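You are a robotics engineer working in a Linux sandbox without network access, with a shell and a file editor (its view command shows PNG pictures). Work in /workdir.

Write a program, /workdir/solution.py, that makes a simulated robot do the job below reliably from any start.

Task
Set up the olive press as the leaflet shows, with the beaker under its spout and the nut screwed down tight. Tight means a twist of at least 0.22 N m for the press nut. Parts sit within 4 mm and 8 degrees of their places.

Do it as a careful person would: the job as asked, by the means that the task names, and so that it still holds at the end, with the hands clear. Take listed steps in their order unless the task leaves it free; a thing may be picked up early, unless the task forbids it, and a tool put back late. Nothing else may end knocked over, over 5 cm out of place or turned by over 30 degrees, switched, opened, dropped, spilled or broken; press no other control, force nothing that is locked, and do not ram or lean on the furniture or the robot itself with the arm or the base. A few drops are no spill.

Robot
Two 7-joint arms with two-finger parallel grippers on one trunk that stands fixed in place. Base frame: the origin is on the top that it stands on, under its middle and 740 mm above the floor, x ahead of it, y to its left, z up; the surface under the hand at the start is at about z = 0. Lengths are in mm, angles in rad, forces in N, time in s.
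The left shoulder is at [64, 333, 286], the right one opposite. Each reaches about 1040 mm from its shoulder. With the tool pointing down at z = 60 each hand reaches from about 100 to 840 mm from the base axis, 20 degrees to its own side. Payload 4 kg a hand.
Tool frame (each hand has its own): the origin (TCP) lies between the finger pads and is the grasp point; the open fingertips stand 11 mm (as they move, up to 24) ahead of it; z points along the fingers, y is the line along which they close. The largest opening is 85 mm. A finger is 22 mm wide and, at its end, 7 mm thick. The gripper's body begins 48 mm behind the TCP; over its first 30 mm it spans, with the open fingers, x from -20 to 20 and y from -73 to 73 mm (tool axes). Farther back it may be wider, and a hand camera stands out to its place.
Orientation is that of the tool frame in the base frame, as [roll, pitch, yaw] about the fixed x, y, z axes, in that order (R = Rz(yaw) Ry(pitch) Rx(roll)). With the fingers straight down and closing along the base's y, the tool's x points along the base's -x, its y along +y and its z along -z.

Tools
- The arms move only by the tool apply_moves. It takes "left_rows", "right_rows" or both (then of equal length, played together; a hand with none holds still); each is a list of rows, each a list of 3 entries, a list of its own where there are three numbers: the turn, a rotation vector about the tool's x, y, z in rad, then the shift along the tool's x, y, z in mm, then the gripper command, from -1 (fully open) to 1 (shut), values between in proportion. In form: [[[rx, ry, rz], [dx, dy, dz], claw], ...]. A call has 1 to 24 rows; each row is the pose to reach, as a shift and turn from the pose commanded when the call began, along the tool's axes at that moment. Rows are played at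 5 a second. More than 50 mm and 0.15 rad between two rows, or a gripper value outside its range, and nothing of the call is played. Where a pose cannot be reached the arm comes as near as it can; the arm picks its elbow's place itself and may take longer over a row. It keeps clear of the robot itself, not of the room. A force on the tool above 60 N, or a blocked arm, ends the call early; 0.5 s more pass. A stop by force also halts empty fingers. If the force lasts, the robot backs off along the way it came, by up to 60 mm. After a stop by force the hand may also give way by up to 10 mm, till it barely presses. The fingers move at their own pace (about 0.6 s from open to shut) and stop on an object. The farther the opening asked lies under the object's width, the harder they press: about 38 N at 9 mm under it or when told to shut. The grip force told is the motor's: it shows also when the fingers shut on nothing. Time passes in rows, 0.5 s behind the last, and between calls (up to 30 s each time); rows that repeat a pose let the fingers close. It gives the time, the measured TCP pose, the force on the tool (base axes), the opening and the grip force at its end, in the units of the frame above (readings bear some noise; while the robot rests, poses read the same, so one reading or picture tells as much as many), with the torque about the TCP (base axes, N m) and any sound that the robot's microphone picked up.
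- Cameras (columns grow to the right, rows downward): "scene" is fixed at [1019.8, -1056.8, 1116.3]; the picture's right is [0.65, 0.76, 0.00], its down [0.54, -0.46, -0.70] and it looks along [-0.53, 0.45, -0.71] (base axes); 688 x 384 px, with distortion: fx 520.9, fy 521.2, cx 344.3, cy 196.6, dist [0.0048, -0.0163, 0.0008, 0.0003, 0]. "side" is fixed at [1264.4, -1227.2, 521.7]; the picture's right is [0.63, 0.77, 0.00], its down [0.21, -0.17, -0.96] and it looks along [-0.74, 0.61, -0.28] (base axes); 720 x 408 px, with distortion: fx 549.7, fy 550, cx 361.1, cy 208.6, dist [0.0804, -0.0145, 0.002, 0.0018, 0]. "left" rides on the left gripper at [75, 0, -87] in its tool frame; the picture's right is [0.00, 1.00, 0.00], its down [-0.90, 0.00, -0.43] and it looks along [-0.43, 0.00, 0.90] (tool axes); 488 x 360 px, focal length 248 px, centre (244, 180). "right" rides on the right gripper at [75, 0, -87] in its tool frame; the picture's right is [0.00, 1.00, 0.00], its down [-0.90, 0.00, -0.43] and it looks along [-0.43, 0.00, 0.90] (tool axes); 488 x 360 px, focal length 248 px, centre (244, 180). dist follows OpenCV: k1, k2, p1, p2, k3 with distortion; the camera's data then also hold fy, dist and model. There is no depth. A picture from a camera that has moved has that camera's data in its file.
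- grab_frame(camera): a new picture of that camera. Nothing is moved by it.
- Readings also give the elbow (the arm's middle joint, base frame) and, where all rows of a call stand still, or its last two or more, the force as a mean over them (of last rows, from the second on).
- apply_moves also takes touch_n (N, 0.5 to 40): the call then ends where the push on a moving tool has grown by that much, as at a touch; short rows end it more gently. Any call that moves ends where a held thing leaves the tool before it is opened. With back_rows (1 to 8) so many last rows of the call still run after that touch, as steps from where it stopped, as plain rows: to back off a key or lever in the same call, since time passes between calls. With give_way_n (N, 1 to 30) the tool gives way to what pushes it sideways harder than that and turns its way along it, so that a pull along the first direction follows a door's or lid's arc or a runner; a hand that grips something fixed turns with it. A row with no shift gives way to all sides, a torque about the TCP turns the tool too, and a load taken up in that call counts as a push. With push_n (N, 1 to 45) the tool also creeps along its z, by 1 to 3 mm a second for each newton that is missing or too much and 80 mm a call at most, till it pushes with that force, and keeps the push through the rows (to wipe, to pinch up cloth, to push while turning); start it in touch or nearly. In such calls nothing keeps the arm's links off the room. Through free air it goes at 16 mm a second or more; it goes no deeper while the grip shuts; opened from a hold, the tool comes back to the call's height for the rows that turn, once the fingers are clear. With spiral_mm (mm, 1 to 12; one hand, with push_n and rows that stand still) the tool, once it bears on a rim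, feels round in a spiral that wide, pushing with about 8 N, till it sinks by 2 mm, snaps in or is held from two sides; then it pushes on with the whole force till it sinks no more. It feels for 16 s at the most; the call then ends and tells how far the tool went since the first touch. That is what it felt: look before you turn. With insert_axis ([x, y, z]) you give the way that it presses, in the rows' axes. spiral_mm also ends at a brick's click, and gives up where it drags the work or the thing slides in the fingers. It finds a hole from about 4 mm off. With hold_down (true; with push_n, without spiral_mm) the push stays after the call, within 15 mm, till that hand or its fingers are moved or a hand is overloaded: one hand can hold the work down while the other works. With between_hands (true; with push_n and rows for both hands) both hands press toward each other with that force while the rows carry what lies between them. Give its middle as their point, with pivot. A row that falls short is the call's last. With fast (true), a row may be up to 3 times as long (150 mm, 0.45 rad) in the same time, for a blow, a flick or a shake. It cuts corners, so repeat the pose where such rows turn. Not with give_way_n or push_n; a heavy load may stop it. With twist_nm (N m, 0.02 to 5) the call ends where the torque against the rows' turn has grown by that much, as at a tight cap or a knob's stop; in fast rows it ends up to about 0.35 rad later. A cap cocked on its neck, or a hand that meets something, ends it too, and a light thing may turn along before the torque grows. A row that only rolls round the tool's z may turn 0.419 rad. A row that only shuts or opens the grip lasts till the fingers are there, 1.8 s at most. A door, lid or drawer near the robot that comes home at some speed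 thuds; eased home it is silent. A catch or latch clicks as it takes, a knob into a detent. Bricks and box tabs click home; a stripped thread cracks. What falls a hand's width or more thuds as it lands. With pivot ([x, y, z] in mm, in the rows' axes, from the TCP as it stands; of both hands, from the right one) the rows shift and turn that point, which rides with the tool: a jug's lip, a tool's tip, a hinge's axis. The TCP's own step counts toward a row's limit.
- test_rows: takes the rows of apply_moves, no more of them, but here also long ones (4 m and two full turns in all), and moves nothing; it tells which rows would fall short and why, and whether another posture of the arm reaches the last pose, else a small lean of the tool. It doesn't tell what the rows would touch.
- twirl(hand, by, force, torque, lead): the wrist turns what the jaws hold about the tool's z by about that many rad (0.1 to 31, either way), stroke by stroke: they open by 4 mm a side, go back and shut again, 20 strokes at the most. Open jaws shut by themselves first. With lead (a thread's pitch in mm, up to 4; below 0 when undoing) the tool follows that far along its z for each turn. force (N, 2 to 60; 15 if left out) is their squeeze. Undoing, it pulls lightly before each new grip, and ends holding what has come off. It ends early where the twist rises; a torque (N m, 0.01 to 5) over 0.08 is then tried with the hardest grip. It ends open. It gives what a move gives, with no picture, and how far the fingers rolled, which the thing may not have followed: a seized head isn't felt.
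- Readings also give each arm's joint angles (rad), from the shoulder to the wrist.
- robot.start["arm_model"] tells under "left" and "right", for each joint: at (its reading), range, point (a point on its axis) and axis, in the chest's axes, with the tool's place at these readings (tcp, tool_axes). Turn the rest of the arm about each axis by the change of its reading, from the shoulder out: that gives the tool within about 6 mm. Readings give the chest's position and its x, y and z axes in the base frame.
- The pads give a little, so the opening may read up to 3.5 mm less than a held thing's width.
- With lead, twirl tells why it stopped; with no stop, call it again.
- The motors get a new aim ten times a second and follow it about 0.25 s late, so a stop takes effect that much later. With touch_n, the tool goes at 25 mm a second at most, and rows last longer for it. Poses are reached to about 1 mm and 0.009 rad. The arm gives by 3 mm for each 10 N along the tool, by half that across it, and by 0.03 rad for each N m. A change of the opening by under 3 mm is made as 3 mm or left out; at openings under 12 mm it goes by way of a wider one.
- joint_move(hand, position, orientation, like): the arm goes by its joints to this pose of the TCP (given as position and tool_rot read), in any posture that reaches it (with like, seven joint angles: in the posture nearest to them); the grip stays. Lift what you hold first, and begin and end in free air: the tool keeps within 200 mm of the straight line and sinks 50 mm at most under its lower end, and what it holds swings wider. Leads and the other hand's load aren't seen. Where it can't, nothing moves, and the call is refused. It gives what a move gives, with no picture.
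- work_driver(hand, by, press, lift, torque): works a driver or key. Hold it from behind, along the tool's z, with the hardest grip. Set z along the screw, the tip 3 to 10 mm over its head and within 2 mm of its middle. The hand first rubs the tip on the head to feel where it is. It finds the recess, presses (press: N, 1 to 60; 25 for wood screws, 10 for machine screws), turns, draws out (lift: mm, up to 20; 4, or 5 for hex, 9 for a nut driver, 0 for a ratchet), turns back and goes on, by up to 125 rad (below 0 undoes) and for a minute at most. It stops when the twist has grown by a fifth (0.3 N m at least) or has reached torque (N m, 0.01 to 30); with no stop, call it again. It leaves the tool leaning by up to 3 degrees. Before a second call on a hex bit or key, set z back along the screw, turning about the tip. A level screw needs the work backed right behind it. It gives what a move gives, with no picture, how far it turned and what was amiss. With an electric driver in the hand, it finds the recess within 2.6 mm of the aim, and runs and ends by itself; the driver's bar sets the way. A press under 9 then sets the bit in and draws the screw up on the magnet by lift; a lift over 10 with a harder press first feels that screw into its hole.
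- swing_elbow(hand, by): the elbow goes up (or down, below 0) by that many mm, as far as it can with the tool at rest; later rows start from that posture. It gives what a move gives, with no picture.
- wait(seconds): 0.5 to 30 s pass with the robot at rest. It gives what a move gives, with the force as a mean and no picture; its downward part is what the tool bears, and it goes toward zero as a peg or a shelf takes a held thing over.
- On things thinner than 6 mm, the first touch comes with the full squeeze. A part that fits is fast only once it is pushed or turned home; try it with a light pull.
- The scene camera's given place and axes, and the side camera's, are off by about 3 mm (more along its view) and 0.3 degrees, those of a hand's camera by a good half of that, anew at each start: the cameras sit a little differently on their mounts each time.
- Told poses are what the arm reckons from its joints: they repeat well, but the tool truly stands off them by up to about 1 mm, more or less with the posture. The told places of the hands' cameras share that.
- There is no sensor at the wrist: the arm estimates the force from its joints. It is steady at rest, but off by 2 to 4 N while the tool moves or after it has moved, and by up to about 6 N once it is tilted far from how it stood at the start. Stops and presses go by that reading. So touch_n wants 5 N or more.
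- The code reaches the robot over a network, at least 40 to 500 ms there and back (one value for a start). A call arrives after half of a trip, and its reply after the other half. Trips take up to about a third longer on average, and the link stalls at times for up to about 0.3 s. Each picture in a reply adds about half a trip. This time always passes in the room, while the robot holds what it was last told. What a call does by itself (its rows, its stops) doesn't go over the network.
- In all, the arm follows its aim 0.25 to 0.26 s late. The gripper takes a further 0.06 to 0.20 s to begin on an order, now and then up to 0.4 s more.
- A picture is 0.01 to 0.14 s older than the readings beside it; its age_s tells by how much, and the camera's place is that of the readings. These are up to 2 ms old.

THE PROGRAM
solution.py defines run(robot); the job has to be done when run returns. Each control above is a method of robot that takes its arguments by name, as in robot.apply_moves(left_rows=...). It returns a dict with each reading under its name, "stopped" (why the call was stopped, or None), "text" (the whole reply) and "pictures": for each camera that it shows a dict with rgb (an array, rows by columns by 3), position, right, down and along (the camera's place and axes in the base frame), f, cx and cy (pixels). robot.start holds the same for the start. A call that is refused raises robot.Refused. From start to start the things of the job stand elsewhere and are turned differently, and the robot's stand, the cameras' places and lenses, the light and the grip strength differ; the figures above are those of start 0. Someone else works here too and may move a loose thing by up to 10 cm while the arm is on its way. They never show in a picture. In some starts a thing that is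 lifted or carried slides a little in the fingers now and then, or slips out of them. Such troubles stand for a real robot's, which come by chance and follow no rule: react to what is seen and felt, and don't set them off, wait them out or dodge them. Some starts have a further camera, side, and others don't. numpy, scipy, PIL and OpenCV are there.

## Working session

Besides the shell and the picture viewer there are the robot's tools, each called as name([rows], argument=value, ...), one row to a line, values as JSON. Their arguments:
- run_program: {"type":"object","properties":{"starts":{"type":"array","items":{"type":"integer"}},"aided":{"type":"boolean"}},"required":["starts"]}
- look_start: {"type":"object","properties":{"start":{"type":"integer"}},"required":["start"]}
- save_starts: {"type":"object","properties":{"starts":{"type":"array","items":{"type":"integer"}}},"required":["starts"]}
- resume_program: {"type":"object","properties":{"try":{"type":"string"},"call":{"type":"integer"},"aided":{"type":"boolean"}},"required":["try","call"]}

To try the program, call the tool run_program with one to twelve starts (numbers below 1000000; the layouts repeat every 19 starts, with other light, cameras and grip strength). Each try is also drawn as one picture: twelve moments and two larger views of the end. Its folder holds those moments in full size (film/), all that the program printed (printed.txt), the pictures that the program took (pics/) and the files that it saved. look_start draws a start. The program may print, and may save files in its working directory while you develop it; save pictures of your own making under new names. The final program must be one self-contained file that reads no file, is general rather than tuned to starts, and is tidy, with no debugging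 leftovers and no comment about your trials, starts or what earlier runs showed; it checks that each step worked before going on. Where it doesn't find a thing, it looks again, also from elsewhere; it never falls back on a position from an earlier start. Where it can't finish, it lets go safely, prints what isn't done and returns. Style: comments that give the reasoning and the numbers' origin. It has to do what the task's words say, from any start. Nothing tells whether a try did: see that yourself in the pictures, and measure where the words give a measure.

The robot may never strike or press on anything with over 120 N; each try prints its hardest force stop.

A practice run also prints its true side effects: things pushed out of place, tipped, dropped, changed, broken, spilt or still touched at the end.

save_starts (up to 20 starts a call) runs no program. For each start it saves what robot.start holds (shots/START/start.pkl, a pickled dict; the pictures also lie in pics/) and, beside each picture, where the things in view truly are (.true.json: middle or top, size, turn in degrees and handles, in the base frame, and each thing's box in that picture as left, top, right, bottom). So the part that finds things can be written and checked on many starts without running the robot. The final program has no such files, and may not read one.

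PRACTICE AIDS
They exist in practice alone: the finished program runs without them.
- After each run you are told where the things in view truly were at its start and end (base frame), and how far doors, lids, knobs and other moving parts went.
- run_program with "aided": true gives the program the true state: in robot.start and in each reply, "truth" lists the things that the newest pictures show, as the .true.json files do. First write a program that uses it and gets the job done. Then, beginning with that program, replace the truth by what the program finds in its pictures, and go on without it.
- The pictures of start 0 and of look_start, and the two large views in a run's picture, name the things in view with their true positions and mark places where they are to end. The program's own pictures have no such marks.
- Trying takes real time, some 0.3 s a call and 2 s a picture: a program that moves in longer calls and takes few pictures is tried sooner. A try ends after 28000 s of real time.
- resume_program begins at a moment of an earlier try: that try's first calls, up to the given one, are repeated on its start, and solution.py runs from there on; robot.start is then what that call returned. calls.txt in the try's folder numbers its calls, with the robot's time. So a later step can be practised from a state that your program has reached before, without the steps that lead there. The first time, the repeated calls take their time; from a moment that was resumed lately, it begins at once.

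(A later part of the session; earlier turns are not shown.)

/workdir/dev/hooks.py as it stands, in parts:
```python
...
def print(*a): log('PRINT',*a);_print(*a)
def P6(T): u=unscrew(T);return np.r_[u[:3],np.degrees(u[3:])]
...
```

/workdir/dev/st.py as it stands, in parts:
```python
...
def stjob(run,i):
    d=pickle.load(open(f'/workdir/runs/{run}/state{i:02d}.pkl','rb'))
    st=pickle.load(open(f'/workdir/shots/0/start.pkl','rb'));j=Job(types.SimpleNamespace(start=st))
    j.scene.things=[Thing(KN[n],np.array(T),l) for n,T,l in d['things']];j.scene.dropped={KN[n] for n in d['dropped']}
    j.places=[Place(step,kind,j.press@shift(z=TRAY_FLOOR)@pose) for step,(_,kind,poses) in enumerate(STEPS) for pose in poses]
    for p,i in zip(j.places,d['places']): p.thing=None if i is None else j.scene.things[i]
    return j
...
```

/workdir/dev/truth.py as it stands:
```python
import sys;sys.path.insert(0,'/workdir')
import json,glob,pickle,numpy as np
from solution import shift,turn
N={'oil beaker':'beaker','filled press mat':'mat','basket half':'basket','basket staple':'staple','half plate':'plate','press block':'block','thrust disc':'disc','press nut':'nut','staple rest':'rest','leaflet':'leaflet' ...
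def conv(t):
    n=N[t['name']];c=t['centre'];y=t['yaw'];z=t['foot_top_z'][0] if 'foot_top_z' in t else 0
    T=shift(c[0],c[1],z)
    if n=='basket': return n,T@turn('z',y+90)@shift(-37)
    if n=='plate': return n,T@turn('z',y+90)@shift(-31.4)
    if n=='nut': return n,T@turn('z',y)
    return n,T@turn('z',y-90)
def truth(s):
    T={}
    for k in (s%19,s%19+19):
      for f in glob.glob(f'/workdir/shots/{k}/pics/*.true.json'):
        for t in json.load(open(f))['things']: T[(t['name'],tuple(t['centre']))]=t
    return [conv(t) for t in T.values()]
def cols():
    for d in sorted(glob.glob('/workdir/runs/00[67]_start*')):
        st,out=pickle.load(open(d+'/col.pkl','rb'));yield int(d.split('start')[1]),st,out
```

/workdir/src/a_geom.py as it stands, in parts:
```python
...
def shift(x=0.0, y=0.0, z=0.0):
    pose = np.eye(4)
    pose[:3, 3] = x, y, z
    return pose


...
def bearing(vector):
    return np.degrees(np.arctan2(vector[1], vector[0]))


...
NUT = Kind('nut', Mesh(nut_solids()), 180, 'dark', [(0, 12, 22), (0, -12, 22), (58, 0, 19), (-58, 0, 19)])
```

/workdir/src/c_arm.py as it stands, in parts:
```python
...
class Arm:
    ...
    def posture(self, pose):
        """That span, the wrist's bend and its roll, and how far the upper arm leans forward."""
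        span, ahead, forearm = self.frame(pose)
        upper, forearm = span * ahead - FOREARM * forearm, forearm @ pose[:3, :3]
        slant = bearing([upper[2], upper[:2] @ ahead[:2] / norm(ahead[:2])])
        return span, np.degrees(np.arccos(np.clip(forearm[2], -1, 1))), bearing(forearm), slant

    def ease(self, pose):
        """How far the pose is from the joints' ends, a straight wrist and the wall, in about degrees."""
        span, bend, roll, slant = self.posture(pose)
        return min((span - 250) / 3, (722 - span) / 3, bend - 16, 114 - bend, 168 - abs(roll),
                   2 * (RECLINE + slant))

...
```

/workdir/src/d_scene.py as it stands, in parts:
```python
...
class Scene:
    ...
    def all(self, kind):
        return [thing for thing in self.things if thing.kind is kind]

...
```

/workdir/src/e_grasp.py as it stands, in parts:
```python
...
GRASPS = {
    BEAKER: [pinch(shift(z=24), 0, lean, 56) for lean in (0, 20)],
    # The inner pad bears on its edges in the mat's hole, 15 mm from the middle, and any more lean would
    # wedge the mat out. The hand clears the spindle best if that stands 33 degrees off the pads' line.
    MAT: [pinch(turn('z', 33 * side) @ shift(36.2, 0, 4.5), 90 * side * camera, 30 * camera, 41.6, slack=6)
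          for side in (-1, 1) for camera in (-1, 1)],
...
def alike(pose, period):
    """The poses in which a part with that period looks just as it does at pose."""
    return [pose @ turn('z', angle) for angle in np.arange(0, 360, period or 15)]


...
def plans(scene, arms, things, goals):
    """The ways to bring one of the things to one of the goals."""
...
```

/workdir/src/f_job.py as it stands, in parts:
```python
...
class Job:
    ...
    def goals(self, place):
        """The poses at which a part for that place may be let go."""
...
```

```bash
cd /workdir; cat dev/ls.sh dev/lf.sh dev/hooks.py dev/x_drop.py; ls runs | tail -20
```

```text
#!/bin/bash
# ls.sh run from to : the recovery events only
dev/lf.sh $1 $2 $3 ${4:-170} | grep -vE "^[0-9]+ ([rl] [0-9].*[0-9] *$|STATE|held|review . \{'moved|inspect .* other .* misfit [012]\.. s[89])"
#!/bin/bash
# lf.sh run fromcall tocall width
awk -v a=$2 -v b=$3 '{n=substr($1,2)+0} n>=a&&n<=b' /workdir/runs/$1/log.txt | grep -v "test:" | sed -E "s/^\[([0-9]+) [0-9]+s\] +/\1 /; s/share \[.* ([0-9]+)\]/s\1/; s/el \[[^]]*\] //; s/stopped in (row [0-9]+) \([a-z]+ hand\): the (force|held).*/STOP \1 \2/; s/\{'touch_n': ([0-9]+).0\}/t\1/; s/\[ +/[/g; s/\(STOP.*//" | tr -s ' ' | cut -c1-${4:-170}
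# ---- development hooks
import pickle,time,traceback,sys as _sys
np.set_printoptions(suppress=True,precision=1,linewidth=200)
_log=open('log.txt','w');_jl=open('joints.txt','w');_n=[0];CALLS=[0];CLOCK=[0]
def log(*a): _print('[%d %.0fs]'%(CALLS[0],CLOCK[0]),*a,file=_log,flush=True)
_print=print
def print(*a): log('PRINT',*a);_print(*a)
def P6(T): u=unscrew(T);return np.r_[u[:3],np.degrees(u[3:])]
class Spy:
    def __init__(s,r): s.r=r;s.start=r.start;s.Refused=r.Refused
    def __getattr__(s,n):
        def f(**k):
            CALLS[0]+=1
            try: out=getattr(s.r,n)(**k)
            except s.r.Refused as e: log('REFUSED',n,str(e)[:200]);raise
            CLOCK[0]=out.get('clock',CLOCK[0])
            if n=='test_rows' and 'fall short' in out['text']: log('  test:',out['text'][:260].replace('\n',' '))
            if n in('apply_moves','wait','swing_elbow','joint_move'):
                a='left' if 'left_rows' in k or k.get('hand')=='left' else 'right'
                _print(CALLS[0],n[:5],a[0],'%.1f'%CLOCK[0],np.round(out[a+'_position']).astype(int),np.round(np.degrees(out[a+'_joint angles'])).astype(int),np.round(out[a+'_elbow']).astype(int),file=_jl,flush=True)
                g={x:y for x,y in k.items() if not x.endswith('_rows')}
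                snd=[l for l in out['text'].split('\n') if 'sound' in l.lower() or 'heard' in l.lower()]
                if out['stopped'] or snd or VERBOSE or out[a+'_elbow'][0]<-110 or out[a+'_joint angles'][5]<0:
                    log('   ',a[0],len(k.get(a+'_rows',[])),g or '',np.array(out[a+'_position']),'F',np.array(out[a+'_wrist_force']),'el',np.round(out[a+'_elbow']),'w',out[a+'_gripper_width'],out[a+'_grip_force'],(out['stopped'] or '')[:70],*snd)
            return out
        return f
VERBOSE=False
def overlay(p,items,name):
    im=cv2.resize(p.rgb[:,:,::-1],None,fx=2,fy=2,interpolation=cv2.INTER_CUBIC);im=((im/255.)**.75*255).astype(np.uint8).copy()
    for mesh,T,others in items:
        e=inv(p.eye);pts,_=p.outline(mesh,e@T,[m.front(e@w) for m,w in others])
        for u,v in p.project(pts)[::2]: cv2.circle(im,(int((2*u+.5)*16),int((2*v+.5)*16)),12,(0,255,0),-1,cv2.LINE_AA,4)
    cv2.imwrite('o%03d_%s.jpg'%(CALLS[0],name.replace(' ','_')),im)
_pic=Arm.picture;LAST=[None]
def _picture(s):
    p=LAST[0]=_pic(s);pickle.dump(dict(tool=p.tool,mount=s.mount,opening=s.opening,f=p.focus,c=p.middle+.5,png=cv2.imencode('.png',p.rgb)[1]),open('p%03d.pkl'%CALLS[0],'wb'));return p
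Arm.picture=_picture
_match=match
FITS=[]
def match(*a,**k): r=_match(*a,**k);FITS.append(r[1]);return r
def hook(cls,name,after):
    f=getattr(cls,name)
    def g(s,*a,**k):
        r=None
        try: r=f(s,*a,**k);return r
        finally:
            try: after(s,r,*a,**k)
            except Exception: log('HOOK',traceback.format_exc())
    setattr(cls,name,g)
def _ch(j,p,*a):
    if p is None: return
    c=j.scene.cloud(p.thing);log('plan',p.thing.kind.name,'' if tilt(p.thing.pose)<5 else 'FALLEN tilt%d w%d -> tilt%d'%(tilt(p.thing.pose),p.grasp.width,tilt(p.goal)),'' if p.goal[2,3]>50 else 'to %s'%p.goal[:2,3].round(),p.arm.name,'at',p.thing.pose[:3,3],'lean',round(np.degrees(np.arcsin(p.grasp.tool[2,0]))),'room %.1f/%.1f ease %d/%d'%(room(p.pick,p.opening,c),room(p.place,p.grasp.release,c),p.arm.ease(p.pick),p.arm.ease(p.place)))
hook(Job,'choose',_ch)
def shares(): return np.round(100*np.array(FITS[-5:])).astype(int)
def _cl(j,r,*a,**k):
    p=j.plan
    log('  held',P6(p.held@p.grasp.tool),'share',shares(),'w',p.arm.opening);overlay(LAST[0],[(p.thing.kind.mesh,p.thing.pose,j.scene.others(p.thing))],'held')
hook(Job,'check_load',_cl)
def _in(j,r,pl,pics,fresh):
    t=pl.thing
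    if t is None: log('  inspect LOST',shares());overlay(LAST[0],[],'insp');return
    log('  inspect',t.kind.name,'fresh' if fresh else 'other',P6(inv(j.press)@t.pose),'misfit %.1f'%pl.misfit,'share',shares(),'' if pics and LAST[0] is pics[0] else 'SECOND LOOK');overlay(LAST[0],[(t.kind.mesh,t.pose,j.scene.others(t))],'insp')
hook(Job,'inspect',_in)
_rev=Scene.review
def _review(s,P,*a,**k):
    b={t:t.pose for t in s.things};_rev(s,P,*a,**k)
    d=dict(gone=[(t.kind.name,b[t][:2,3].round().tolist()) for t in b if t not in s.things],new=[(kn(t.kind),t.pose[:3,3].round().tolist()) for t in s.things if t not in b],moved=[(t.kind.name,round(float(apart(t.pose,b[t])[0]),1)) for t in s.things if t in b and apart(t.pose,b[t])[0]>2.5],lacks=[k.name for k in STOCK if s.lacks(k)])
    if len(d['new'])>8: d['new']=len(d['new'])
    if any(d.values()): log('  review',len(P),{k:v for k,v in d.items() if v})
    if len(P)==1: overlay(P[0],[(t.kind.mesh,t.pose,s.others(t)) for t in s.things],'rev')
Scene.review=_review
def save(j):
    i=_n[0];_n[0]+=1
    pickle.dump(dict(i=i,calls=CALLS[0],things=[(kn(t.kind),t.pose,t.loose) for t in j.scene.things],dropped=[k.name for k in j.scene.dropped],places=[j.scene.things.index(p.thing) if p.thing in j.scene.things else None for p in j.places],arm=j.arm.name,arms={n:(a.mount,a.offset,a.claw) for n,a in j.arms.items()}),open('state%02d.pkl'%i,'wb'));log('STATE',i)
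def _pr(j,r): log('press',P6(j.press),[(a.offset[:3,3],P6(inv(MOUNT)@a.mount)) for a in j.arms.values()]);save(j)
hook(Job,'prepare',_pr)
hook(Job,'take_stock',lambda j,r,*a:save(j))
def _ti(j,r,nut): log('nut',P6(inv(j.press)@nut.pose),shares());overlay(LAST[0],[(nut.kind.mesh,nut.pose,[])],'nut')
hook(Job,'tighten',_ti)
_t0=Job.tighten
def _t1(j,nut):
    global VERBOSE
    VERBOSE=True
    try: _t0(j,nut)
    finally: VERBOSE=False
Job.tighten=_t1
KINDS={k.name:k for k in STOCK}
def kn(k): return k.name
hook(Scene,'suspects',lambda s,r,k,P:log('  suspects',k.name,len(P),[x.round().astype(int).tolist() for x in r]))
def _id(s,r,k,spot,P):
    t=s.things[-1];log('  identify',k.name,len(P),spot.round(),r and (t.middle.round(),'tilt',round(tilt(t.pose))),'best shares',np.round(100*np.sort(TRACKS)[::-1][:4]).astype(int));TRACKS.clear()
    overlay(P[-1],[(k.mesh,t.pose,s.others(t))] if r else [],'ident')
hook(Scene,'identify',_id)
hook(Job,'nudge',lambda j,r,t,s:log('NUDGE',t.kind.name,t.middle.round(),s[:2,3],j.arm.name,j.arm.pose[:3,3]))
TRACKS=[];_track=track;_idn=Scene.identify
def track(*a,**k): r=_track(*a,**k);TRACKS.append(r[1]);return r
def _idn2(s,*a): TRACKS.clear();return _idn(s,*a)
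Scene.identify=_idn2
def restore(j,d):
    j.scene.things=[Thing(KINDS[n],np.array(T),l) for n,T,l in d['things']];CALLS[0]=d['calls'];_n[0]=d['i']+1;j.arm=j.arms[d.get('arm','right')]
    for n,a in j.arms.items():
        a.mount,a.offset,a.claw=d['arms'][n];a.read(j.robot.start)
    j.scene.dropped={KINDS[n] for n in d['dropped']};j.places=[Place(step,kind,j.press@shift(z=TRAY_FLOOR)@pose) for step,(_,kind,poses) in enumerate(STEPS) for pose in poses]
    for p,i in zip(j.places,d['places']): p.thing=None if i is None else j.scene.things[i]
_run=run
def run(robot):
    if 'STATE' in globals(): Job.prepare=lambda j:restore(j,STATE)
    try: _run(Spy(robot))
    except Exception as e: log(traceback.format_exc());_print('CRASH',repr(e))
# ---- dev only: lets go of parts in mid-air to test the recovery
import random,zlib
_rng=random.Random(0);DROP_P=0.5;_dropped=Counter()
_sd=Job.set_down
def _set_down(j):
    arm,plan,thing=j.arm,j.plan,j.plan.thing
    _rng.seed(zlib.crc32(np.round(arm.pose,1).tobytes()))
    if _dropped[thing.kind]<1+(thing.kind is STAPLE) and _rng.random()<{STAPLE:.8,BASKET:.4}.get(thing.kind,.3):
        _dropped[thing.kind]+=1
        poses=j.route(arm,arm.pose,j.sidestep(thing,plan.goal)@plan.goal@inv(plan.held),thing,plan.held)[:-1]
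        k=int(len(poses)*_rng.random()**3)+1
        arm.travel(poses[:k],pace=30);w=arm.opening;arm.grip(min(w+14,WIDEST));arm.read(j.robot.wait(seconds=2));arm.grip(0)
        r=j.robot.wait(seconds=.5);arm.read(r)
        log('DROP',thing.kind.name,'at',(arm.pose@plan.held)[:3,3],k,'of',len(poses),'w',arm.opening)
        raise Setback('forced drop')
    _sd(j)
Job.set_down=_set_down
_TR={}
_g=Spy.__getattr__
def _ga(s,n):
    f=_g(s,n)
    def g(**k):
        out=f(**k)
        if n=='grab_frame' and 'truth' in out:
            pickle.dump(out['truth'],open('t%03d.pkl'%CALLS[0],'wb'))
            odd=[(t['name'],t['centre'],t['yaw'],t['tilt'],t['foot_top_z']) for t in out['truth'] if 'tilt' in t and t['tilt']>3 and 'leaflet' not in t['name'] and _JOB[0].plan is None]
            for o in odd:
                if str(o) not in _TR: _TR[str(o)]=1;log('  TRUTH odd',o)
        return out
    return g
Spy.__getattr__=_ga
_JOB=[None];_ji=Job.__init__
def _init(j,r): _JOB[0]=j;_ji(j,r)
Job.__init__=_init
026_start68
026_start69
026_start70
026_start71
027_start64
027_start65
027_start66
027_start67
027_start68
027_start69
027_start70
027_start71
028_start54
028_start55
028_start56
028_start57
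028_start58
028_start59
028_start60
028_start72
```

```bash
cd /workdir; cat dev/lp.py dev/st.py dev/ed.py dev/crops.py dev/embed.py mk.py
```

```text
import sys;sys.path.insert(0,'/workdir')
import pickle,glob,numpy as np,cv2
from solution import *
np.set_printoptions(suppress=True,precision=1,linewidth=200)
def P6(T): u=unscrew(T);return np.r_[u[:3],np.degrees(u[3:])]
def lp(run,n):
    d=pickle.load(open(f'/workdir/runs/{run}/p{n:03d}.pkl','rb'))
    return Picture(dict(rgb=cv2.imdecode(d['png'],1),f=d['f'],cx=d['c'][0],cy=d['c'][1]),d['tool'],d['mount'],d['opening'])
def ov(p,items,k=6,box=None,gam=.75):
    im=cv2.resize(p.rgb[:,:,::-1],None,fx=k,fy=k,interpolation=cv2.INTER_CUBIC);im=((im/255.)**gam*255).astype(np.uint8).copy()
    for mesh,T,*o in items:
        e=inv(p.eye);pts,_=p.outline(mesh,e@T,[m.front(e@w) for m,w in (o[0] if o else [])])
        for u,v in p.project(pts): cv2.circle(im,(int((k*(u+.5)-.5)*16),int((k*(v+.5)-.5)*16)),16 if k>2 else 10,(0,255,0),-1,cv2.LINE_AA,4)
    return im if box is None else im[box[1]*k:box[3]*k,box[0]*k:box[2]*k]
def mont(ims,cols,out='/workdir/v/a.png'):
    while len(ims)%cols: ims.append(0*ims[0])
    cv2.imwrite(out,np.vstack([np.hstack(ims[i:i+cols]) for i in range(0,len(ims),cols)]))
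from t_plan import *
KN={k.name:k for k in STOCK}
def stjob(run,i):
    d=pickle.load(open(f'/workdir/runs/{run}/state{i:02d}.pkl','rb'))
    st=pickle.load(open(f'/workdir/shots/0/start.pkl','rb'));j=Job(types.SimpleNamespace(start=st))
    j.scene.things=[Thing(KN[n],np.array(T),l) for n,T,l in d['things']];j.scene.dropped={KN[n] for n in d['dropped']}
    j.places=[Place(step,kind,j.press@shift(z=TRAY_FLOOR)@pose) for step,(_,kind,poses) in enumerate(STEPS) for pose in poses]
    for p,i in zip(j.places,d['places']): p.thing=None if i is None else j.scene.things[i]
    return j
def pics(run,a,b): return [lp(run,n) for n in sorted(int(f.split('/p')[-1][:-4]) for f in glob.glob(f'/workdir/runs/{run}/p[0-9]*.pkl')) if a<=n<=b]
def sub(f,a,b,n=1):
    f='/workdir/'+f;s=open(f).read();assert s.count(a)>=1,(f,a);assert n==0 or s.count(a)==1,('many',a);open(f,'w').write(s.replace(a,b))
A,B,C,D,E,F=['src/'+x+'.py' for x in 'a_geom b_vision c_arm d_scene e_grasp f_job'.split()]
from lp import *
def crops(specs,h=60,k=2,cols=6):
  ims=[]
  for r,a,b,c in specs:
    row=[]
    for n in sorted(int(f[-7:-4]) for f in glob.glob(f'runs/{r}/p[0-9][0-9][0-9].pkl')):
        if a<=n<=b:
            p=lp(r,n);q=moved(inv(p.eye),np.array([c],float));u,v=p.project(q)[0].astype(int)
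            if p.shows(q,p.hand)[0]: u=np.clip(u,h,488-h);v=np.clip(v,h,360-h);row.append((q[0,2],n,ov(p,[],k,(u-h,v-h,u+h,v+h))))
    print(r,[(n,int(d)) for d,n,_ in row]);row=[x[2] for x in row][:cols];ims+=row+[0*row[0]]*(cols-len(row))
  mont(ims,cols)
# embed.py statefile -> dev/x_state.py
import sys,pickle,base64
b=open(sys.argv[1],'rb').read();print('call',pickle.loads(b)['calls'])
open('/workdir/dev/x_state.py','w').write('import base64\nSTATE=pickle.loads(base64.b64decode(%r))\n'%base64.b64encode(b).decode())
import sys,glob
parts=sorted(glob.glob('/workdir/src/[a-z]_*.py'))
s=''.join(open(p).read() for p in parts)
for e in sys.argv[1:]: s+='\n\n'+open(e).read()
open('/workdir/solution.py','w').write(s.rstrip()+'\n')
```

```bash
cd /workdir; dev/ls.sh 028_start58 0 2000 200 | head -80
```

```text
114 review 7 {'new': 17}
114 press [244.3 -300.4 0. 0. 0. 0.2] [(array([0. , 0. , 1.7]), array([0.7, 1.5, -2.6, -0.2, -0. , -0. ])), (array([1.5, -0.7, 0.7]), array([1.7, -1.2, -1.3, 0.2, -0.1, 0.1]))]
115 plan beaker to [373. -300.] right at [183.1 -696.7 0.3] lean 0 room 20.0/19.6 ease 11/6
152 inspect beaker fresh [129.2 -0.5 17.4 -0.1 0.5 0. ] misfit 1.6 s96 
153 plan mat right at [439.7 -686.8 -0.1] lean -30 room 18.2/3.4 ease 42/34
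191 inspect mat fresh [10.7 2.7 76.4 0.2 0.1 14.8] misfit 11.1 s97 SECOND LOOK
216 inspect mat fresh [1.2 1.3 77. -0. -0.1 -0.2] misfit 2.3 s98 SECOND LOOK
217 plan mat right at [428.1 -510.2 0.1] lean -30 room 18.8/3.8 ease 41/36
256 inspect mat fresh [11.1 2.5 99.9 0.3 0.2 15. ] misfit 11.6 s94 SECOND LOOK
280 inspect mat fresh [0.8 0.8 99.6 0.1 -0.4 0. ] misfit 1.7 s92 SECOND LOOK
286 plan basket half left at [192.5 -71.3 0.5] lean 32 room 20.0/8.1 ease 13/30
302 DROP basket half at [194. -70.9 62.6] 1 of 7 w 0.0
302 PRINT Setback: forced drop.
307 TRUTH odd ('basket half', [107.0, -52.0, 35.0], 83.0, 90, [0.0, 69.0])
324 inspect beaker fresh [129. -0.2 17.3 -0. 0.9 -0. ] misfit 1.7 s91 SECOND LOOK
338 inspect mat fresh [0.8 0.6 99.7 0.1 -0.3 -0. ] misfit 1.6 s93 SECOND LOOK
357 review 3 {'lacks': ['basket half']}
357 suspects basket half 3 [[105, -55, 36], [230, -251, 71]]
379 identify basket half 3 [105. -55. 36.] (array([107., -52., 34.]), 'tilt', 90) best shares [94 90 85 84]
388 plan basket half FALLEN tilt89 w26 -> tilt0 to [367. -601.] left at [146.8 -57.1 72.1] lean 60 room 15.9/7.6 ease 46/6
404 l 16 [288.8 -387.9 383. ] F [-0.4 0.1 -2.2] w 0.0 19.1 STOP row 4 held
404 PRINT Setback: the left arm did not arrive 
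409 TRUTH odd ('basket half', [178.0, -463.0, 49.0], 71.0, 167, [-9.0, 106.0])
428 inspect beaker fresh [129.2 -0.1 17.5 0.2 1. 0. ] misfit 1.9 s87 SECOND LOOK
442 inspect mat fresh [0.8 0.6 99.9 0.1 -0.3 -0. ] misfit 1.7 s90 SECOND LOOK
462 review 3 {'new': [('basket half', [266.0, -545.0, -0.0])]}
468 plan basket half left at [243.8 -526.3 0.7] lean 45 room -0.0/8.1 ease 14/32
476 review 1 {'gone': [('basket half', [244.0, -526.0])], 'lacks': ['basket half']}
476 PRINT Setback: the basket half or something near it has been moved.
514 review 3 {'lacks': ['basket half']}
514 suspects basket half 3 [[179, -449, 51]]
539 identify basket half 3 [179. -449. 51.] False best shares [54 53 52 52]
581 review 7 {'lacks': ['basket half']}
581 suspects basket half 7 [[180, -429, 61]]
600 identify basket half 3 [180. -429. 61.] False best shares [57 56 53 52]
607 plan basket half left at [265.4 -544.6 0.8] lean 45 room 3.2/8.3 ease 15/14
617 l 16 t9 [207.3 -513.6 103.2] F [-1.5 -1.1 0.5] w 21.9 0.1 STOP row 15 force
617 PRINT Setback: the left arm did not arrive 
623 TRUTH odd ('basket half', [178.0, -463.0, 49.0], 72.0, 167, [-9.0, 106.0])
658 review 3 {'lacks': ['basket half']}
658 suspects basket half 3 []
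700 review 7 {'lacks': ['basket half']}
700 suspects basket half 7 [[199, -442, 95]]
719 identify basket half 3 [199. -442. 95.] (array([179., -450., 51.]), 'tilt', 167) best shares [85 67 56 56]
720 plan basket half FALLEN tilt167 w26 -> tilt89 right at [146.7 -459.2 94.5] lean -30 room -1.5/20.0 ease 12/32
725 PRINT Setback: the basket half or something near it has been moved.
754 plan basket half FALLEN tilt167 w26 -> tilt167 right at [146.8 -458.5 95. ] lean 0 room 3.8/20.0 ease 8/40
778 TRUTH odd ('basket half', [383.0, -625.0, 40.0], 82.0, 180, [0.0, 80.0])
791 review 3 {'new': [('basket half', [345.0, -620.0, 0.0])]}
794 plan basket half right at [345.1 -619.7 0.3] lean 20 room 20.0/8.2 ease 36/6
821 TRUTH odd ('basket half', [207.0, -300.0, 115.0], -90.0, 180, [75.0, 155.0])
821 inspect basket half fresh [-0. 0.5 75.5 -0.4 -0.1 -179.8] misfit 1.0 s79 
822 plan basket half right at [265.9 -545.3 1.1] lean 20 room 20.0/8.7 ease 11/24
854 inspect basket half fresh [0.9 0.6 75.4 -0. 0.1 -0.3] misfit 1.6 s91 
855 plan staple right at [302.2 -520.5 14.5] lean -15 room 9.1/2.8 ease 27/26
885 TRUTH odd ('basket staple', [244.0, -218.0, 139.0], -88.0, 6, [115.0, 164.0])
885 inspect staple fresh [-0.8 84.8 118.5 1.3 -1.9 -0.6] misfit 2.2 s91 
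886 plan staple right at [291. -466.3 14.3] lean -15 room 9.4/3.0 ease 22/16
903 DROP staple at [291.1 -466.6 62.4] 1 of 5 w 0.0
903 PRINT Setback: forced drop.
920 inspect beaker fresh [129.1 -0.3 17.4 0.1 1.2 0.1] misfit 2.0 s89 SECOND LOOK
934 inspect staple fresh [0.3 84.3 117.8 2.8 -3.4 1.3] misfit 1.9 s84 SECOND LOOK
956 review 3 {'new': [('staple', [294.0, -466.0, 14.0])]}
957 plan staple right at [294. -466.3 14.1] lean -15 room 7.7/6.5 ease 21/5
988 TRUTH odd ('basket staple', [245.0, -382.0, 139.0], -90.0, 6, [115.0, 164.0])
988 inspect staple fresh [2.3 -82.5 117.6 -1.8 -4.4 -0.9] misfit 1.7 s91 
995 plan half plate left at [495. -94.9 0.9] lean 11 room 20.0/12.6 ease 26/20
1009 DROP half plate at [497.2 -94.8 40.5] 1 of 10 w 0.0
1009 PRINT Setback: forced drop.
1031 inspect beaker fresh [128.8 -0.3 17.5 0.1 1.3 0.1] misfit 1.9 s89 SECOND LOOK
1045 inspect staple fresh [0.4 84. 117.7 2.8 -3.4 1.3] misfit 1.9 s90 SECOND LOOK
1061 inspect staple fresh [1.9 -85.3 118.6 -4.4 -4.5 1.1] misfit 2.8 s94 SECOND LOOK
1082 review 3 {'new': [('half plate', [496.0, -95.0, 0.0])]}
1088 plan half plate left at [496.2 -94.7 0.1] lean 11 room 20.0/8.9 ease 26/20
1114 inspect half plate fresh [-0.5 -0.3 121.5 0. 0.1 179.8] misfit 0.8 s88 
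1119 plan half plate right at [475.4 55.8 -0.6] lean -11 room 20.0/13.2 ease 19/29
1131 r 7 t18 [436.1 58.4 69.1] F [-0.3 1.1 -1.9] w 0.0 18.3 STOP row 7 held
1131 PRINT Setback: the right arm did not arrive 
1153 inspect beaker fresh [128.7 -0.1 17.5 0.2 1.5 0.1] misfit 1.9 s88 SECOND LOOK
1168 inspect half plate fresh [-1. -0.2 121.7 0.3 -0. 179.5] misfit 1.5 s91 SECOND LOOK
```

```bash
cd /workdir; dev/ls.sh 028_start60 0 3000 200 | tail -60
```

```text
1044 inspect half plate fresh [-1. -1.5 121.6 -0.2 -0.1 -179.6] misfit 2.2 s91 SECOND LOOK
1064 review 3 {'lacks': ['half plate']}
1064 suspects half plate 3 [[375, 74, 31], [295, -198, 44]]
1086 identify half plate 3 [375. 74. 31.] (array([374., 74., 31.]), 'tilt', 18) best shares [86 86 85 85]
1087 plan half plate FALLEN tilt17 w7 -> tilt0 right at [403.7 58.6 20.3] lean -11 room 20.0/8.9 ease 46/30
1128 inspect half plate fresh [-0.9 0.2 121.7 -0.1 -0. -0.1] misfit 1.1 s88 SECOND LOOK
1129 plan block right at [325.1 -141.4 -0.6] lean -25 room 20.0/2.1 ease 41/43
1155 inspect block fresh [1. 30.6 133.6 0. 0.3 0.1] misfit 1.3 s97 
1156 plan block right at [266.5 -78.8 -0.6] lean -25 room 19.3/2.1 ease 30/42
1181 inspect block fresh [1.2 -31.4 133.5 -0. 0.2 -0.3] misfit 1.5 s95 
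1182 plan block right at [334.6 25.8 -0.4] lean -25 room 20.0/2.9 ease 46/18
1195 r 1 [216. -278.7 274.7] F [-0.6 0. 1.3] w 38.0 0.1 heard: thud
1198 DROP block at [215.9 -299.7 236.7] 12 of 12 w 0.0
1198 PRINT Setback: forced drop.
1218 inspect beaker fresh [128.9 0.7 17.3 -0.2 1. -1.5] misfit 1.8 s85 SECOND LOOK
1234 inspect block fresh [-33.6 7.7 158.2 -1.3 -0.3 89.4] misfit 8.8 s85 SECOND LOOK
1263 plan block left at [212.5 -292.1 158.2] lean 25 room 10.5/2.9 ease 17/20
1289 inspect block fresh [-31.3 0.5 157.8 0. -0. -89.6] misfit 0.9 s97 
1290 plan block left at [275.9 -17. -0.4] lean -25 room 20.0/3.6 ease 42/22
1349 inspect block fresh [31. 2.9 157.3 -0.4 0.3 89.6] misfit 3.2 s78 SECOND LOOK
1350 plan block right at [277.1 -296.7 157.3] lean 25 room 4.3/3.6 ease 23/24
1391 inspect block fresh [31.3 0.6 157.7 0. 0. -90. ] misfit 0.7 s99 SECOND LOOK
1392 plan thrust disc right at [276.1 -687. 0.1] lean 0 room 20.0/8.1 ease 13/17
1423 inspect thrust disc fresh [-0.1 0.6 181.7 0.2 0.1 -135. ] misfit 0.7 s87 
1424 plan nut right at [184.2 101.5 -0.3] lean 0 room 16.8/13.0 ease 16/24
1445 r 10 [298.6 -144.7 203.2] F [-0.5 -0.5 1.8] w 0.0 29.9 STOP row 4 held
1445 PRINT Setback: the right arm did not arrive 
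1465 inspect beaker fresh [128.8 0.5 17.5 -0.2 1.1 -1.5] misfit 1.9 s82 SECOND LOOK
1479 inspect thrust disc fresh [-0.4 0.6 181.5 0.3 0.1 -135. ] misfit 0.7 s96 SECOND LOOK
1498 review 3 {'new': [('nut', [249.0, -128.0, -0.0])]}
1505 plan nut to [237. -60.] left at [248.8 -128.2 -0.1] lean 0 room 17.3/20.0 ease 21/29
1544 review 3 {'new': [('nut', [239.0, -61.0, -0.0])]}
1547 plan nut to [237. -60.] left at [239.5 -60.9 -0.3] lean 0 room 16.7/20.0 ease 14/29
1581 TRUTH odd ('press nut', [236.0, -62.0, 11.0], -180.0, 180, [0.0, 22.0])
1593 review 3 {'new': [('nut', [237.0, -62.0, -0.0])]}
1596 plan nut to [237. -60.] left at [236.5 -61.6 -0.2] lean 0 room 16.9/20.0 ease 14/29
1631 review 3 {'new': [('nut', [239.0, -58.0, -0.0])]}
1634 plan nut to [237. -60.] left at [238.8 -57.8 -0.2] lean 0 room 16.9/20.0 ease 14/29
1666 TRUTH odd ('press nut', [237.0, -61.0, 11.0], 1.0, 180, [0.0, 22.0])
1678 review 3 {'new': [('nut', [238.0, -61.0, -0.0])]}
1681 plan nut to [237. -60.] left at [238.4 -61. -0.2] lean 0 room 16.9/20.0 ease 14/29
1706 TRUTH odd ('press nut', [238.0, -58.0, 11.0], -4.0, 180, [0.0, 22.0])
1718 review 3 {'new': [('nut', [239.0, -58.0, -0.0])]}
1721 plan nut to [237. -60.] left at [239. -57.5 -0.2] lean 0 room 16.9/20.0 ease 14/29
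1751 TRUTH odd ('press nut', [238.0, -62.0, 11.0], -179.0, 180, [0.0, 22.0])
1764 review 3 {'lacks': ['nut']}
1764 suspects nut 3 [[238, -62, 11], [270, -205, 61], [178, -186, 54]]
1786 identify nut 3 [238. -62. 11.] (array([239., -61., 12.]), 'tilt', 178) best shares [87 87 87 85]
1789 plan nut FALLEN tilt177 w34 -> tilt59 left at [238.9 -60.9 22.6] lean -60 room 3.5/20.0 ease 10/32
1811 l 11 t9 [225.7 -68.3 60.9] F [-1.3 -1.5 2.1] w 34.0 36.7 STOP row 11 force
1832 review 3 {'new': [('nut', [223.0, -76.0, -0.0])]}
1835 plan nut to [237. -60.] left at [222.9 -76.1 -0.2] lean 0 room 16.9/20.0 ease 15/29
1877 review 3 {'new': [('nut', [237.0, -58.0, -0.0])]}
1880 plan nut to [237. -60.] left at [237. -58.2 -0.2] lean 0 room 16.9/20.0 ease 13/29
1924 review 3 {'new': [('nut', [238.0, -60.0, -0.0])]}
1927 plan nut to [237. -60.] left at [237.9 -60.4 -0.2] lean 0 room 17.0/20.0 ease 14/29
1964 review 3 {'new': [('nut', [235.0, -61.0, -0.0])]}
1967 plan nut to [237. -60.] left at [235.1 -60.6 -0.2] lean 0 room 16.9/20.0 ease 14/29
2011 review 3 {'new': [('nut', [236.0, -60.0, -0.0])]}
2013 PRINT Stopped: the nut could not be brought to its place. Not done: nut, tightening.
```

```bash
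cd /workdir; awk '{n=substr($1,2)+0} n>=1498&&n<=1600' runs/028_start60/log.txt | cut -c1-330
```

```text
[1498 2910s]   review 3 {'new': [('nut', [249.0, -128.0, -0.0])]}
[1498 2910s] STATE 26
[1505 2926s] plan nut  to [237. -60.] left at [ 248.8 -128.2   -0.1] lean 0 room 17.3/20.0 ease 21/29
[1544 2995s]   review 3 {'new': [('nut', [239.0, -61.0, -0.0])]}
[1546 2999s] STATE 27
[1547 2999s] plan nut  to [237. -60.] left at [239.5 -60.9  -0.3] lean 0 room 16.7/20.0 ease 14/29
[1581 3069s]   TRUTH odd ('press nut', [236.0, -62.0, 11.0], -180.0, 180, [0.0, 22.0])
[1593 3087s]   review 3 {'new': [('nut', [237.0, -62.0, -0.0])]}
[1595 3090s] STATE 28
[1596 3090s] plan nut  to [237. -60.] left at [236.5 -61.6  -0.2] lean 0 room 16.9/20.0 ease 14/29
```

```bash
cd /workdir; dev/ls.sh 028_start72 0 3000 200 | tail -90
```

```text
1376 TRUTH odd ('basket staple', [247.0, -216.0, 139.0], 94.0, 6, [115.0, 164.0])
1376 inspect staple other [2.3 82.1 117.3 0.5 2.7 178.7] misfit 1.8 s74 
1459 r 24 t9 [164.9 -323.5 158.8] F [1.5 -1.4 1. ] w 0.0 24.4 STOP row 17 force
1459 NUDGE staple [140. -355. 29.] [400. -500.] right [164.9 -323.5 159.5]
1459 PRINT Setback: the right arm did not arrive 
1463 TRUTH odd ('basket staple', [247.0, -216.0, 139.0], 95.0, 6, [115.0, 164.0])
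1475 inspect staple other [2.4 86.5 117.1 -3.3 6.1 -175.1] misfit 3.5 s90 SECOND LOOK
1496 review 3 {'gone': [('staple', [140.0, -375.0])], 'lacks': ['staple']}
1496 suspects staple 3 [[251, -524, 16], [38, -425, 17], [396, -292, 33], [318, -162, 28], [398, -397, 36]]
1519 identify staple 3 [251. -524. 16.] False best shares [66 65 65 63]
1546 identify staple 3 [38. -425. 17.] False best shares [64 57 54 53]
1566 identify staple 3 [396. -292. 33.] False best shares [72 60 58 57]
1611 review 7 {'lacks': ['staple']}
1611 suspects staple 7 [[384, 43, 21], [381, 73, 15], [179, 93, 16], [149, 102, 18], [389, -427, 16], [374, -294, 50], [317, -61, 19]]
1632 identify staple 3 [384. 43. 21.] False best shares [63 59 59 58]
1653 identify staple 3 [381. 73. 15.] False best shares [64 63 62 58]
1674 identify staple 3 [179. 93. 16.] False best shares [68 64 64 64]
1674 PRINT Setback: no staple is in sight.
1678 inspect staple other [2.4 86.5 117.1 -3.3 6.1 -175.1] misfit 3.5 s64 
1703 review 3 {'lacks': ['staple']}
1703 suspects staple 3 [[137, -235, 20], [297, 7, 15], [377, 63, 14], [292, 108, 16], [158, 161, 18]]
1727 identify staple 3 [137. -235. 20.] False best shares [77 76 76 74]
1749 identify staple 3 [297. 7. 15.] False best shares [74 68 68 67]
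1775 identify staple 3 [377. 63. 14.] False best shares [61 59 58 57]
1820 review 7 {'lacks': ['staple']}
1820 suspects staple 7 [[238, -184, 24], [192, -184, 27], [379, 65, 16], [401, 0, 14], [408, -134, 18], [148, 106, 18]]
1840 identify staple 3 [238. -184. 24.] False best shares [67 65 64 63]
1864 identify staple 3 [192. -184. 27.] False best shares [64 62 62 61]
1886 identify staple 3 [379. 65. 16.] False best shares [61 59 59 59]
1886 PRINT Setback: no staple is in sight.
1890 inspect staple other [2.4 86.5 117.1 -3.3 6.1 -175.1] misfit 3.5 s59 
1910 review 3 {'lacks': ['staple']}
1910 suspects staple 3 [[306, 4, 16], [386, 85, 15], [434, -58, 17], [374, -177, 14], [386, 46, 16], [304, 103, 32], [322, -54, 17]]
1934 identify staple 3 [306. 4. 16.] False best shares [69 68 67 66]
1956 identify staple 3 [386. 85. 15.] False best shares [64 63 62 59]
1976 identify staple 3 [434. -58. 17.] False best shares [65 64 63 63]
2026 review 7 {'lacks': ['staple']}
2026 suspects staple 7 [[364, -185, 27], [377, 79, 17], [251, -516, 17], [362, -431, 16], [409, -136, 16], [251, -41, 19], [261, -76, 16]]
2046 identify staple 3 [364. -185. 27.] False best shares [64 64 63 60]
2066 identify staple 3 [377. 79. 17.] False best shares [62 61 61 58]
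2094 identify staple 3 [251. -516. 17.] False best shares [73 67 66 66]
2094 PRINT Setback: no staple is in sight.
2098 inspect staple other [2.4 86.5 117.1 -3.3 6.1 -175.1] misfit 3.5 s63 
2119 review 3 {'lacks': ['staple']}
2119 suspects staple 3 [[250, -507, 16], [137, -303, 21], [137, -364, 19], [381, -422, 17]]
2140 identify staple 3 [250. -507. 16.] False best shares [69 64 62 61]
2164 identify staple 3 [137. -303. 21.] False best shares [62 61 60 57]
2186 identify staple 3 [137. -364. 19.] False best shares [71 71 67 66]
2229 review 7 {'lacks': ['staple']}
2229 suspects staple 7 [[382, 75, 16], [387, 38, 21], [417, -6, 27], [181, 97, 16], [388, -428, 16], [370, -307, 38], [321, -59, 19]]
2250 identify staple 3 [382. 75. 16.] False best shares [62 59 56 56]
2272 identify staple 3 [387. 38. 21.] False best shares [61 61 60 60]
2292 identify staple 3 [417. -6. 27.] False best shares [56 55 53 53]
2292 PRINT Setback: no staple is in sight.
2296 inspect staple other [2.4 86.5 117.1 -3.3 6.1 -175.1] misfit 3.5 s55 
2321 review 3 {'lacks': ['staple']}
2321 suspects staple 3 [[421, -79, 16], [388, 42, 20], [309, 3, 22], [387, 82, 21], [415, 0, 18], [335, -49, 20]]
2343 identify staple 3 [421. -79. 16.] False best shares [64 61 61 61]
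2365 identify staple 3 [388. 42. 20.] False best shares [64 62 62 60]
2390 identify staple 3 [309. 3. 22.] False best shares [71 69 67 65]
2435 review 7 {'lacks': ['staple']}
2435 suspects staple 7 [[378, 70, 15], [196, -183, 32], [410, -141, 22], [394, 9, 16], [142, 114, 18], [183, 93, 16]]
2456 identify staple 3 [378. 70. 15.] False best shares [61 60 58 57]
2480 identify staple 3 [196. -183. 32.] False best shares [63 60 59 59]
2502 identify staple 3 [410. -141. 22.] False best shares [62 59 58 58]
2502 PRINT Setback: no staple is in sight.
2506 inspect staple other [2.4 86.5 117.1 -3.3 6.1 -175.1] misfit 3.5 s56 
2526 review 3 {'lacks': ['staple']}
2526 suspects staple 3 [[389, -184, 17], [397, 12, 20], [420, -83, 15], [411, -128, 16], [438, -175, 20], [379, -285, 67]]
2551 identify staple 3 [389. -184. 17.] False best shares [69 67 67 66]
2572 identify staple 3 [397. 12. 20.] False best shares [59 58 58 57]
2594 identify staple 3 [420. -83. 15.] False best shares [64 63 58 58]
2644 review 7 {'lacks': ['staple']}
2644 suspects staple 7 [[382, 88, 17], [379, 44, 20], [250, -523, 16], [410, -147, 16], [132, 128, 17], [251, -43, 18]]
2665 identify staple 3 [382. 88. 17.] False best shares [60 59 57 57]
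2686 identify staple 3 [379. 44. 20.] False best shares [64 63 63 63]
2715 identify staple 3 [250. -523. 16.] False best shares [70 70 70 67]
2715 PRINT Setback: no staple is in sight.
2719 inspect staple other [2.4 86.5 117.1 -3.3 6.1 -175.1] misfit 3.5 s57 
2739 review 3 {'lacks': ['staple']}
2739 suspects staple 3 [[249, -532, 16], [137, -372, 22], [135, -298, 18], [139, -334, 23], [381, -421, 17], [18, -367, 18]]
2760 identify staple 3 [249. -532. 16.] False best shares [70 69 64 63]
2783 identify staple 3 [137. -372. 22.] False best shares [71 69 68 68]
2803 identify staple 3 [135. -298. 18.] False best shares [77 76 75 75]
2849 review 7 {'lacks': ['staple']}
2849 suspects staple 7 [[383, 82, 17], [385, 40, 24], [177, 95, 17], [141, 116, 17], [391, -427, 17], [321, -59, 21]]
2870 identify staple 3 [383. 82. 17.] False best shares [63 59 59 58]
2891 identify staple 3 [385. 40. 24.] False best shares [60 59 58 58]
2912 identify staple 3 [177. 95. 17.] False best shares [71 70 70 66]
2912 PRINT Stopped: the staple could not be brought to its place. Not done: staples, half plates, lower blocks, upper blocks, thrust disc, nut, tightening.
```

```bash
cd /workdir; dev/ls.sh 028_start72 0 1460 200 | tail -70
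```

```text
481 PRINT Setback: forced drop.
486 TRUTH odd ('basket staple', [277.0, -310.0, 125.0], -62.0, 90, [121.0, 129.0])
486 inspect beaker fresh [129.4 0.5 16.4 0.2 0.8 -0. ] misfit 1.8 s89 
486 inspect basket half fresh [-0.7 0.3 75.4 0.2 -0.3 -179.4] misfit 1.9 s91 
486 inspect basket half fresh [0.2 1. 75.6 -0. 0.3 -0.6] misfit 1.7 s87 
504 review 3 {'lacks': ['staple']}
504 suspects staple 3 [[277, -310, 125], [410, -159, 23], [407, -112, 16], [383, -290, 43], [50, -424, 19], [253, -494, 16], [269, -103, 25]]
528 identify staple 3 [277. -310. 125.] (array([276., -311., 126.]), 'tilt', 91) best shares [89 88 88 85]
538 NUDGE staple [276. -311. 126.] [400. -500.] right [258.8 -271.8 228.2]
545 TRUTH odd ('basket half', [311.0, -311.0, 129.0], -92.0, 34, [61.0, 197.0])
545 TRUTH odd ('basket staple', [302.0, -339.0, 125.0], 136.0, 89, [120.0, 129.0])
557 review 3 {'lacks': ['staple']}
557 suspects staple 3 [[406, -112, 15], [252, -518, 17], [246, -45, 20], [266, -99, 17], [428, -180, 16]]
577 identify staple 3 [406. -112. 15.] False best shares [64 64 63 61]
604 identify staple 3 [252. -518. 17.] False best shares [66 66 64 62]
607 r 9 [343. -181.5 185.3] F [3.8 -1.3 -0.6] w 85.2 0.0 heard: thud, thud, thud
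610 TRUTH odd ('basket half', [929.0, -545.0, -705.0], -76.0, 90, [-740.0, -671.0])
610 TRUTH odd ('basket staple', [306.0, -309.0, 125.0], 163.0, 90, [121.0, 129.0])
624 identify staple 3 [246. -45. 20.] False best shares [55 51 48 44]
671 review 7 {'lacks': ['staple']}
671 suspects staple 7 [[417, -4, 20], [382, 77, 16], [384, 48, 18], [185, 94, 16], [127, 131, 16], [396, -424, 13], [325, -51, 20]]
692 identify staple 3 [417. -4. 20.] False best shares [58 58 55 53]
713 identify staple 3 [382. 77. 16.] False best shares [61 60 59 58]
735 identify staple 3 [384. 48. 18.] False best shares [61 60 59 58]
738 plan staple right at [285.1 -493.7 13.8] lean -15 room 7.7/6.3 ease 21/5
749 review 1 {'lacks': ['staple']}
769 TRUTH odd ('basket staple', [246.0, -216.0, 139.0], 93.0, 6, [115.0, 164.0])
769 inspect staple fresh [2.3 82.1 117.3 0.5 2.7 178.7] misfit 1.8 s93 
769 PRINT Setback: no staple is in sight.
791 review 3 {'lacks': ['staple']}
791 suspects staple 3 [[402, -114, 18], [251, -551, 17], [136, -227, 17], [265, -74, 15], [198, 82, 24], [372, -188, 19], [245, -28, 17], [251, -141, 19]]
812 identify staple 3 [402. -114. 18.] False best shares [63 62 61 61]
835 identify staple 3 [251. -551. 17.] False best shares [72 72 63 63]
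859 identify staple 3 [136. -227. 17.] False best shares [67 66 64 64]
905 review 7 {'lacks': ['staple']}
905 suspects staple 7 [[195, -182, 36], [385, 87, 17], [411, -135, 18], [379, 55, 15], [140, 119, 18], [185, 91, 16]]
924 identify staple 3 [195. -182. 36.] False best shares [65 65 63 61]
949 identify staple 3 [385. 87. 17.] False best shares [62 61 58 57]
972 identify staple 3 [411. -135. 18.] False best shares [63 61 59 59]
972 PRINT Setback: no staple is in sight.
976 inspect staple other [2.3 82.1 117.3 0.5 2.7 178.7] misfit 1.8 s60 
998 review 3 {'lacks': ['staple']}
998 suspects staple 3 [[373, -185, 16], [395, 12, 21], [412, -106, 17], [418, -185, 19], [374, -302, 66]]
1022 identify staple 3 [373. -185. 16.] False best shares [74 74 72 69]
1043 identify staple 3 [395. 12. 21.] False best shares [58 56 56 55]
1065 identify staple 3 [412. -106. 17.] False best shares [60 57 56 56]
1115 review 7 {'lacks': ['staple']}
1115 suspects staple 7 [[379, 52, 17], [384, 89, 19], [249, -521, 15], [408, -119, 16], [254, -45, 18], [425, -172, 13]]
1137 identify staple 3 [379. 52. 17.] False best shares [62 62 58 57]
1159 identify staple 3 [384. 89. 19.] False best shares [66 59 59 56]
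1187 identify staple 3 [249. -521. 15.] False best shares [71 66 63 63]
1187 PRINT Setback: no staple is in sight.
1191 inspect staple other [2.3 82.1 117.3 0.5 2.7 178.7] misfit 1.8 s60 
1211 review 3 {'lacks': ['staple']}
1211 suspects staple 3 [[134, -292, 20], [251, -537, 16], [139, -329, 21], [138, -372, 21], [389, -423, 21], [23, -372, 17]]
1232 identify staple 3 [134. -292. 20.] False best shares [71 70 68 67]
1259 identify staple 3 [251. -537. 16.] False best shares [67 67 66 66]
1280 identify staple 3 [139. -329. 21.] (array([145., -354., 29.]), 'tilt', 60) best shares [75 70 69 68]
1315 r 24 t9 [170.5 -322.2 173.8] F [1.1 -0.9 1.7] w 0.0 23.7 STOP row 17 force
1315 NUDGE staple [145. -354. 29.] [400. -500.] right [170.5 -322.2 174.5]
1315 PRINT Setback: the right arm did not arrive 
1319 inspect staple other [2.3 82.1 117.3 0.5 2.7 178.7] misfit 1.8 s74 
1372 r 24 t9 [168.4 -322.5 168.6] F [0.8 -3.1 -0.7] w 0.0 24.1 STOP row 18 force
1372 NUDGE staple [143. -354. 29.] [400. -500.] right [168.4 -322.5 169.3]
1372 PRINT Setback: the right arm did not arrive 
1376 TRUTH odd ('basket staple', [247.0, -216.0, 139.0], 94.0, 6, [115.0, 164.0])
1376 inspect staple other [2.3 82.1 117.3 0.5 2.7 178.7] misfit 1.8 s74 
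1459 r 24 t9 [164.9 -323.5 158.8] F [1.5 -1.4 1. ] w 0.0 24.4 STOP row 17 force
1459 NUDGE staple [140. -355. 29.] [400. -500.] right [164.9 -323.5 159.5]
1459 PRINT Setback: the right arm did not arrive 
```

```bash
cd /workdir; python3 mk.py; export OMP_NUM_THREADS=1 PYTHONPATH=$PYTHONPATH:dev; cat dev/t_plan.py | head -40; cat > /tmp/a.py <<'E'
from st import *
j=stjob('028_start60',27)
pl=j.places[-1];nut=j.scene.all(NUT)[0]
print(P6(nut.pose))
G=j.goals(pl);print(len(G),[round(bearing(g[:,0])) for g in G])
for a in j.arms.values():
    g=GRASPS[NUT][0]
    print(a.name,[ (round(a.ease(p@g.tool)),round(a.ease(shift(z=100)@p@g.tool)),np.round(a.posture(p@g.tool))) for p in alike(nut.pose,180)])
    print([ (round(a.ease(p@g.tool)),round(a.ease(shift(z=31)@p@g.tool)),round(a.posture(p@g.tool)[2])) for p in G])
print(list(plans(j.scene,j.arms.values(),[nut],G)))
E
python3 /tmp/a.py
```

```text
from lp import *
from truth import truth
import time,types
K=dict(beaker=BEAKER,mat=MAT,basket=BASKET,plate=PLATE,block=BLOCK,disc=DISC,nut=NUT,rest=REST,leaflet=LEAFLET,press=PRESS,staple=STAPLE)
def mkjob(s):
    st=pickle.load(open(f'/workdir/shots/{s}/start.pkl','rb'));j=Job(types.SimpleNamespace(start=st));sc=j.scene
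    for n,T in truth(s):
        T=T@shift(98) if n=='leaflet' else T
        if not any(t.kind is K[n] and apart(t.pose,T)[0]<5 for t in sc.things): sc.things.append(Thing(K[n],T))
    sc.things.append(Thing(PRESS,shift(245,-350 if min(t.pose[1,3] for t in sc.all(BLOCK))<-165 else -300)));return j
if __name__=='__main__':
  for s in map(int,sys.argv[1:]):
    j=mkjob(s);sc=j.scene;line=[];t0=time.time()
    for name,k,poses in STEPS:
      for g in poses:
        pc=Place(0,k,j.press@shift(z=TRAY_FLOOR)@g);th=[t for t in sc.all(k) if t.loose]
        if not th: line.append('none');continue
        pls=list(plans(sc,j.arms.values(),th,j.goals(pc)))
        if not pls: line.append("NOPLAN "+k.name+str(th[0].pose[:2,3]));th[0].pose=pc.pose;th[0].loose=False;continue
        pl=max(pls,key=lambda p:p.merit);c=sc.cloud(pl.thing);G=pl.grasp
        line.append('%s:%s n%d l%d r%.0f/%.1f e%d/%d'%(k.name[-5:],pl.arm.name[0],len(pls),round(np.degrees(np.arcsin(G.tool[2,0]))),room(pl.pick,G.opening,c),room(pl.place,G.release,c),pl.arm.ease(pl.pick),pl.arm.ease(pl.place)))
        pl.thing.pose=pc.pose;pl.thing.loose=False
    print(s,j.press[1,3],'%.0fs'%(time.time()-t0),' | '.join(line))
[239.5 -60.9  -0.3   0.    0.  173. ]
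7 [15, 30, 45, 60, 75, 90, 105]
right [(1, 22, array([328.,  17., 117.,  33.])), (1, 22, array([328.,  17., -63.,  33.]))]
[(24, 26, 6), (24, 26, 21), (24, 26, 36), (24, 26, 51), (24, 26, 66), (24, 26, 81), (24, 26, 96)]
left [(14, 30, array([ 433.,   30., -122.,   40.])), (14, 30, array([433.,  30.,  58.,  40.]))]
[(5, 1, 89), (5, 1, 104), (5, 1, 119), (5, 1, 134), (5, 1, 149), (4, 1, 164), (-11, -11, 179)]
[]
```

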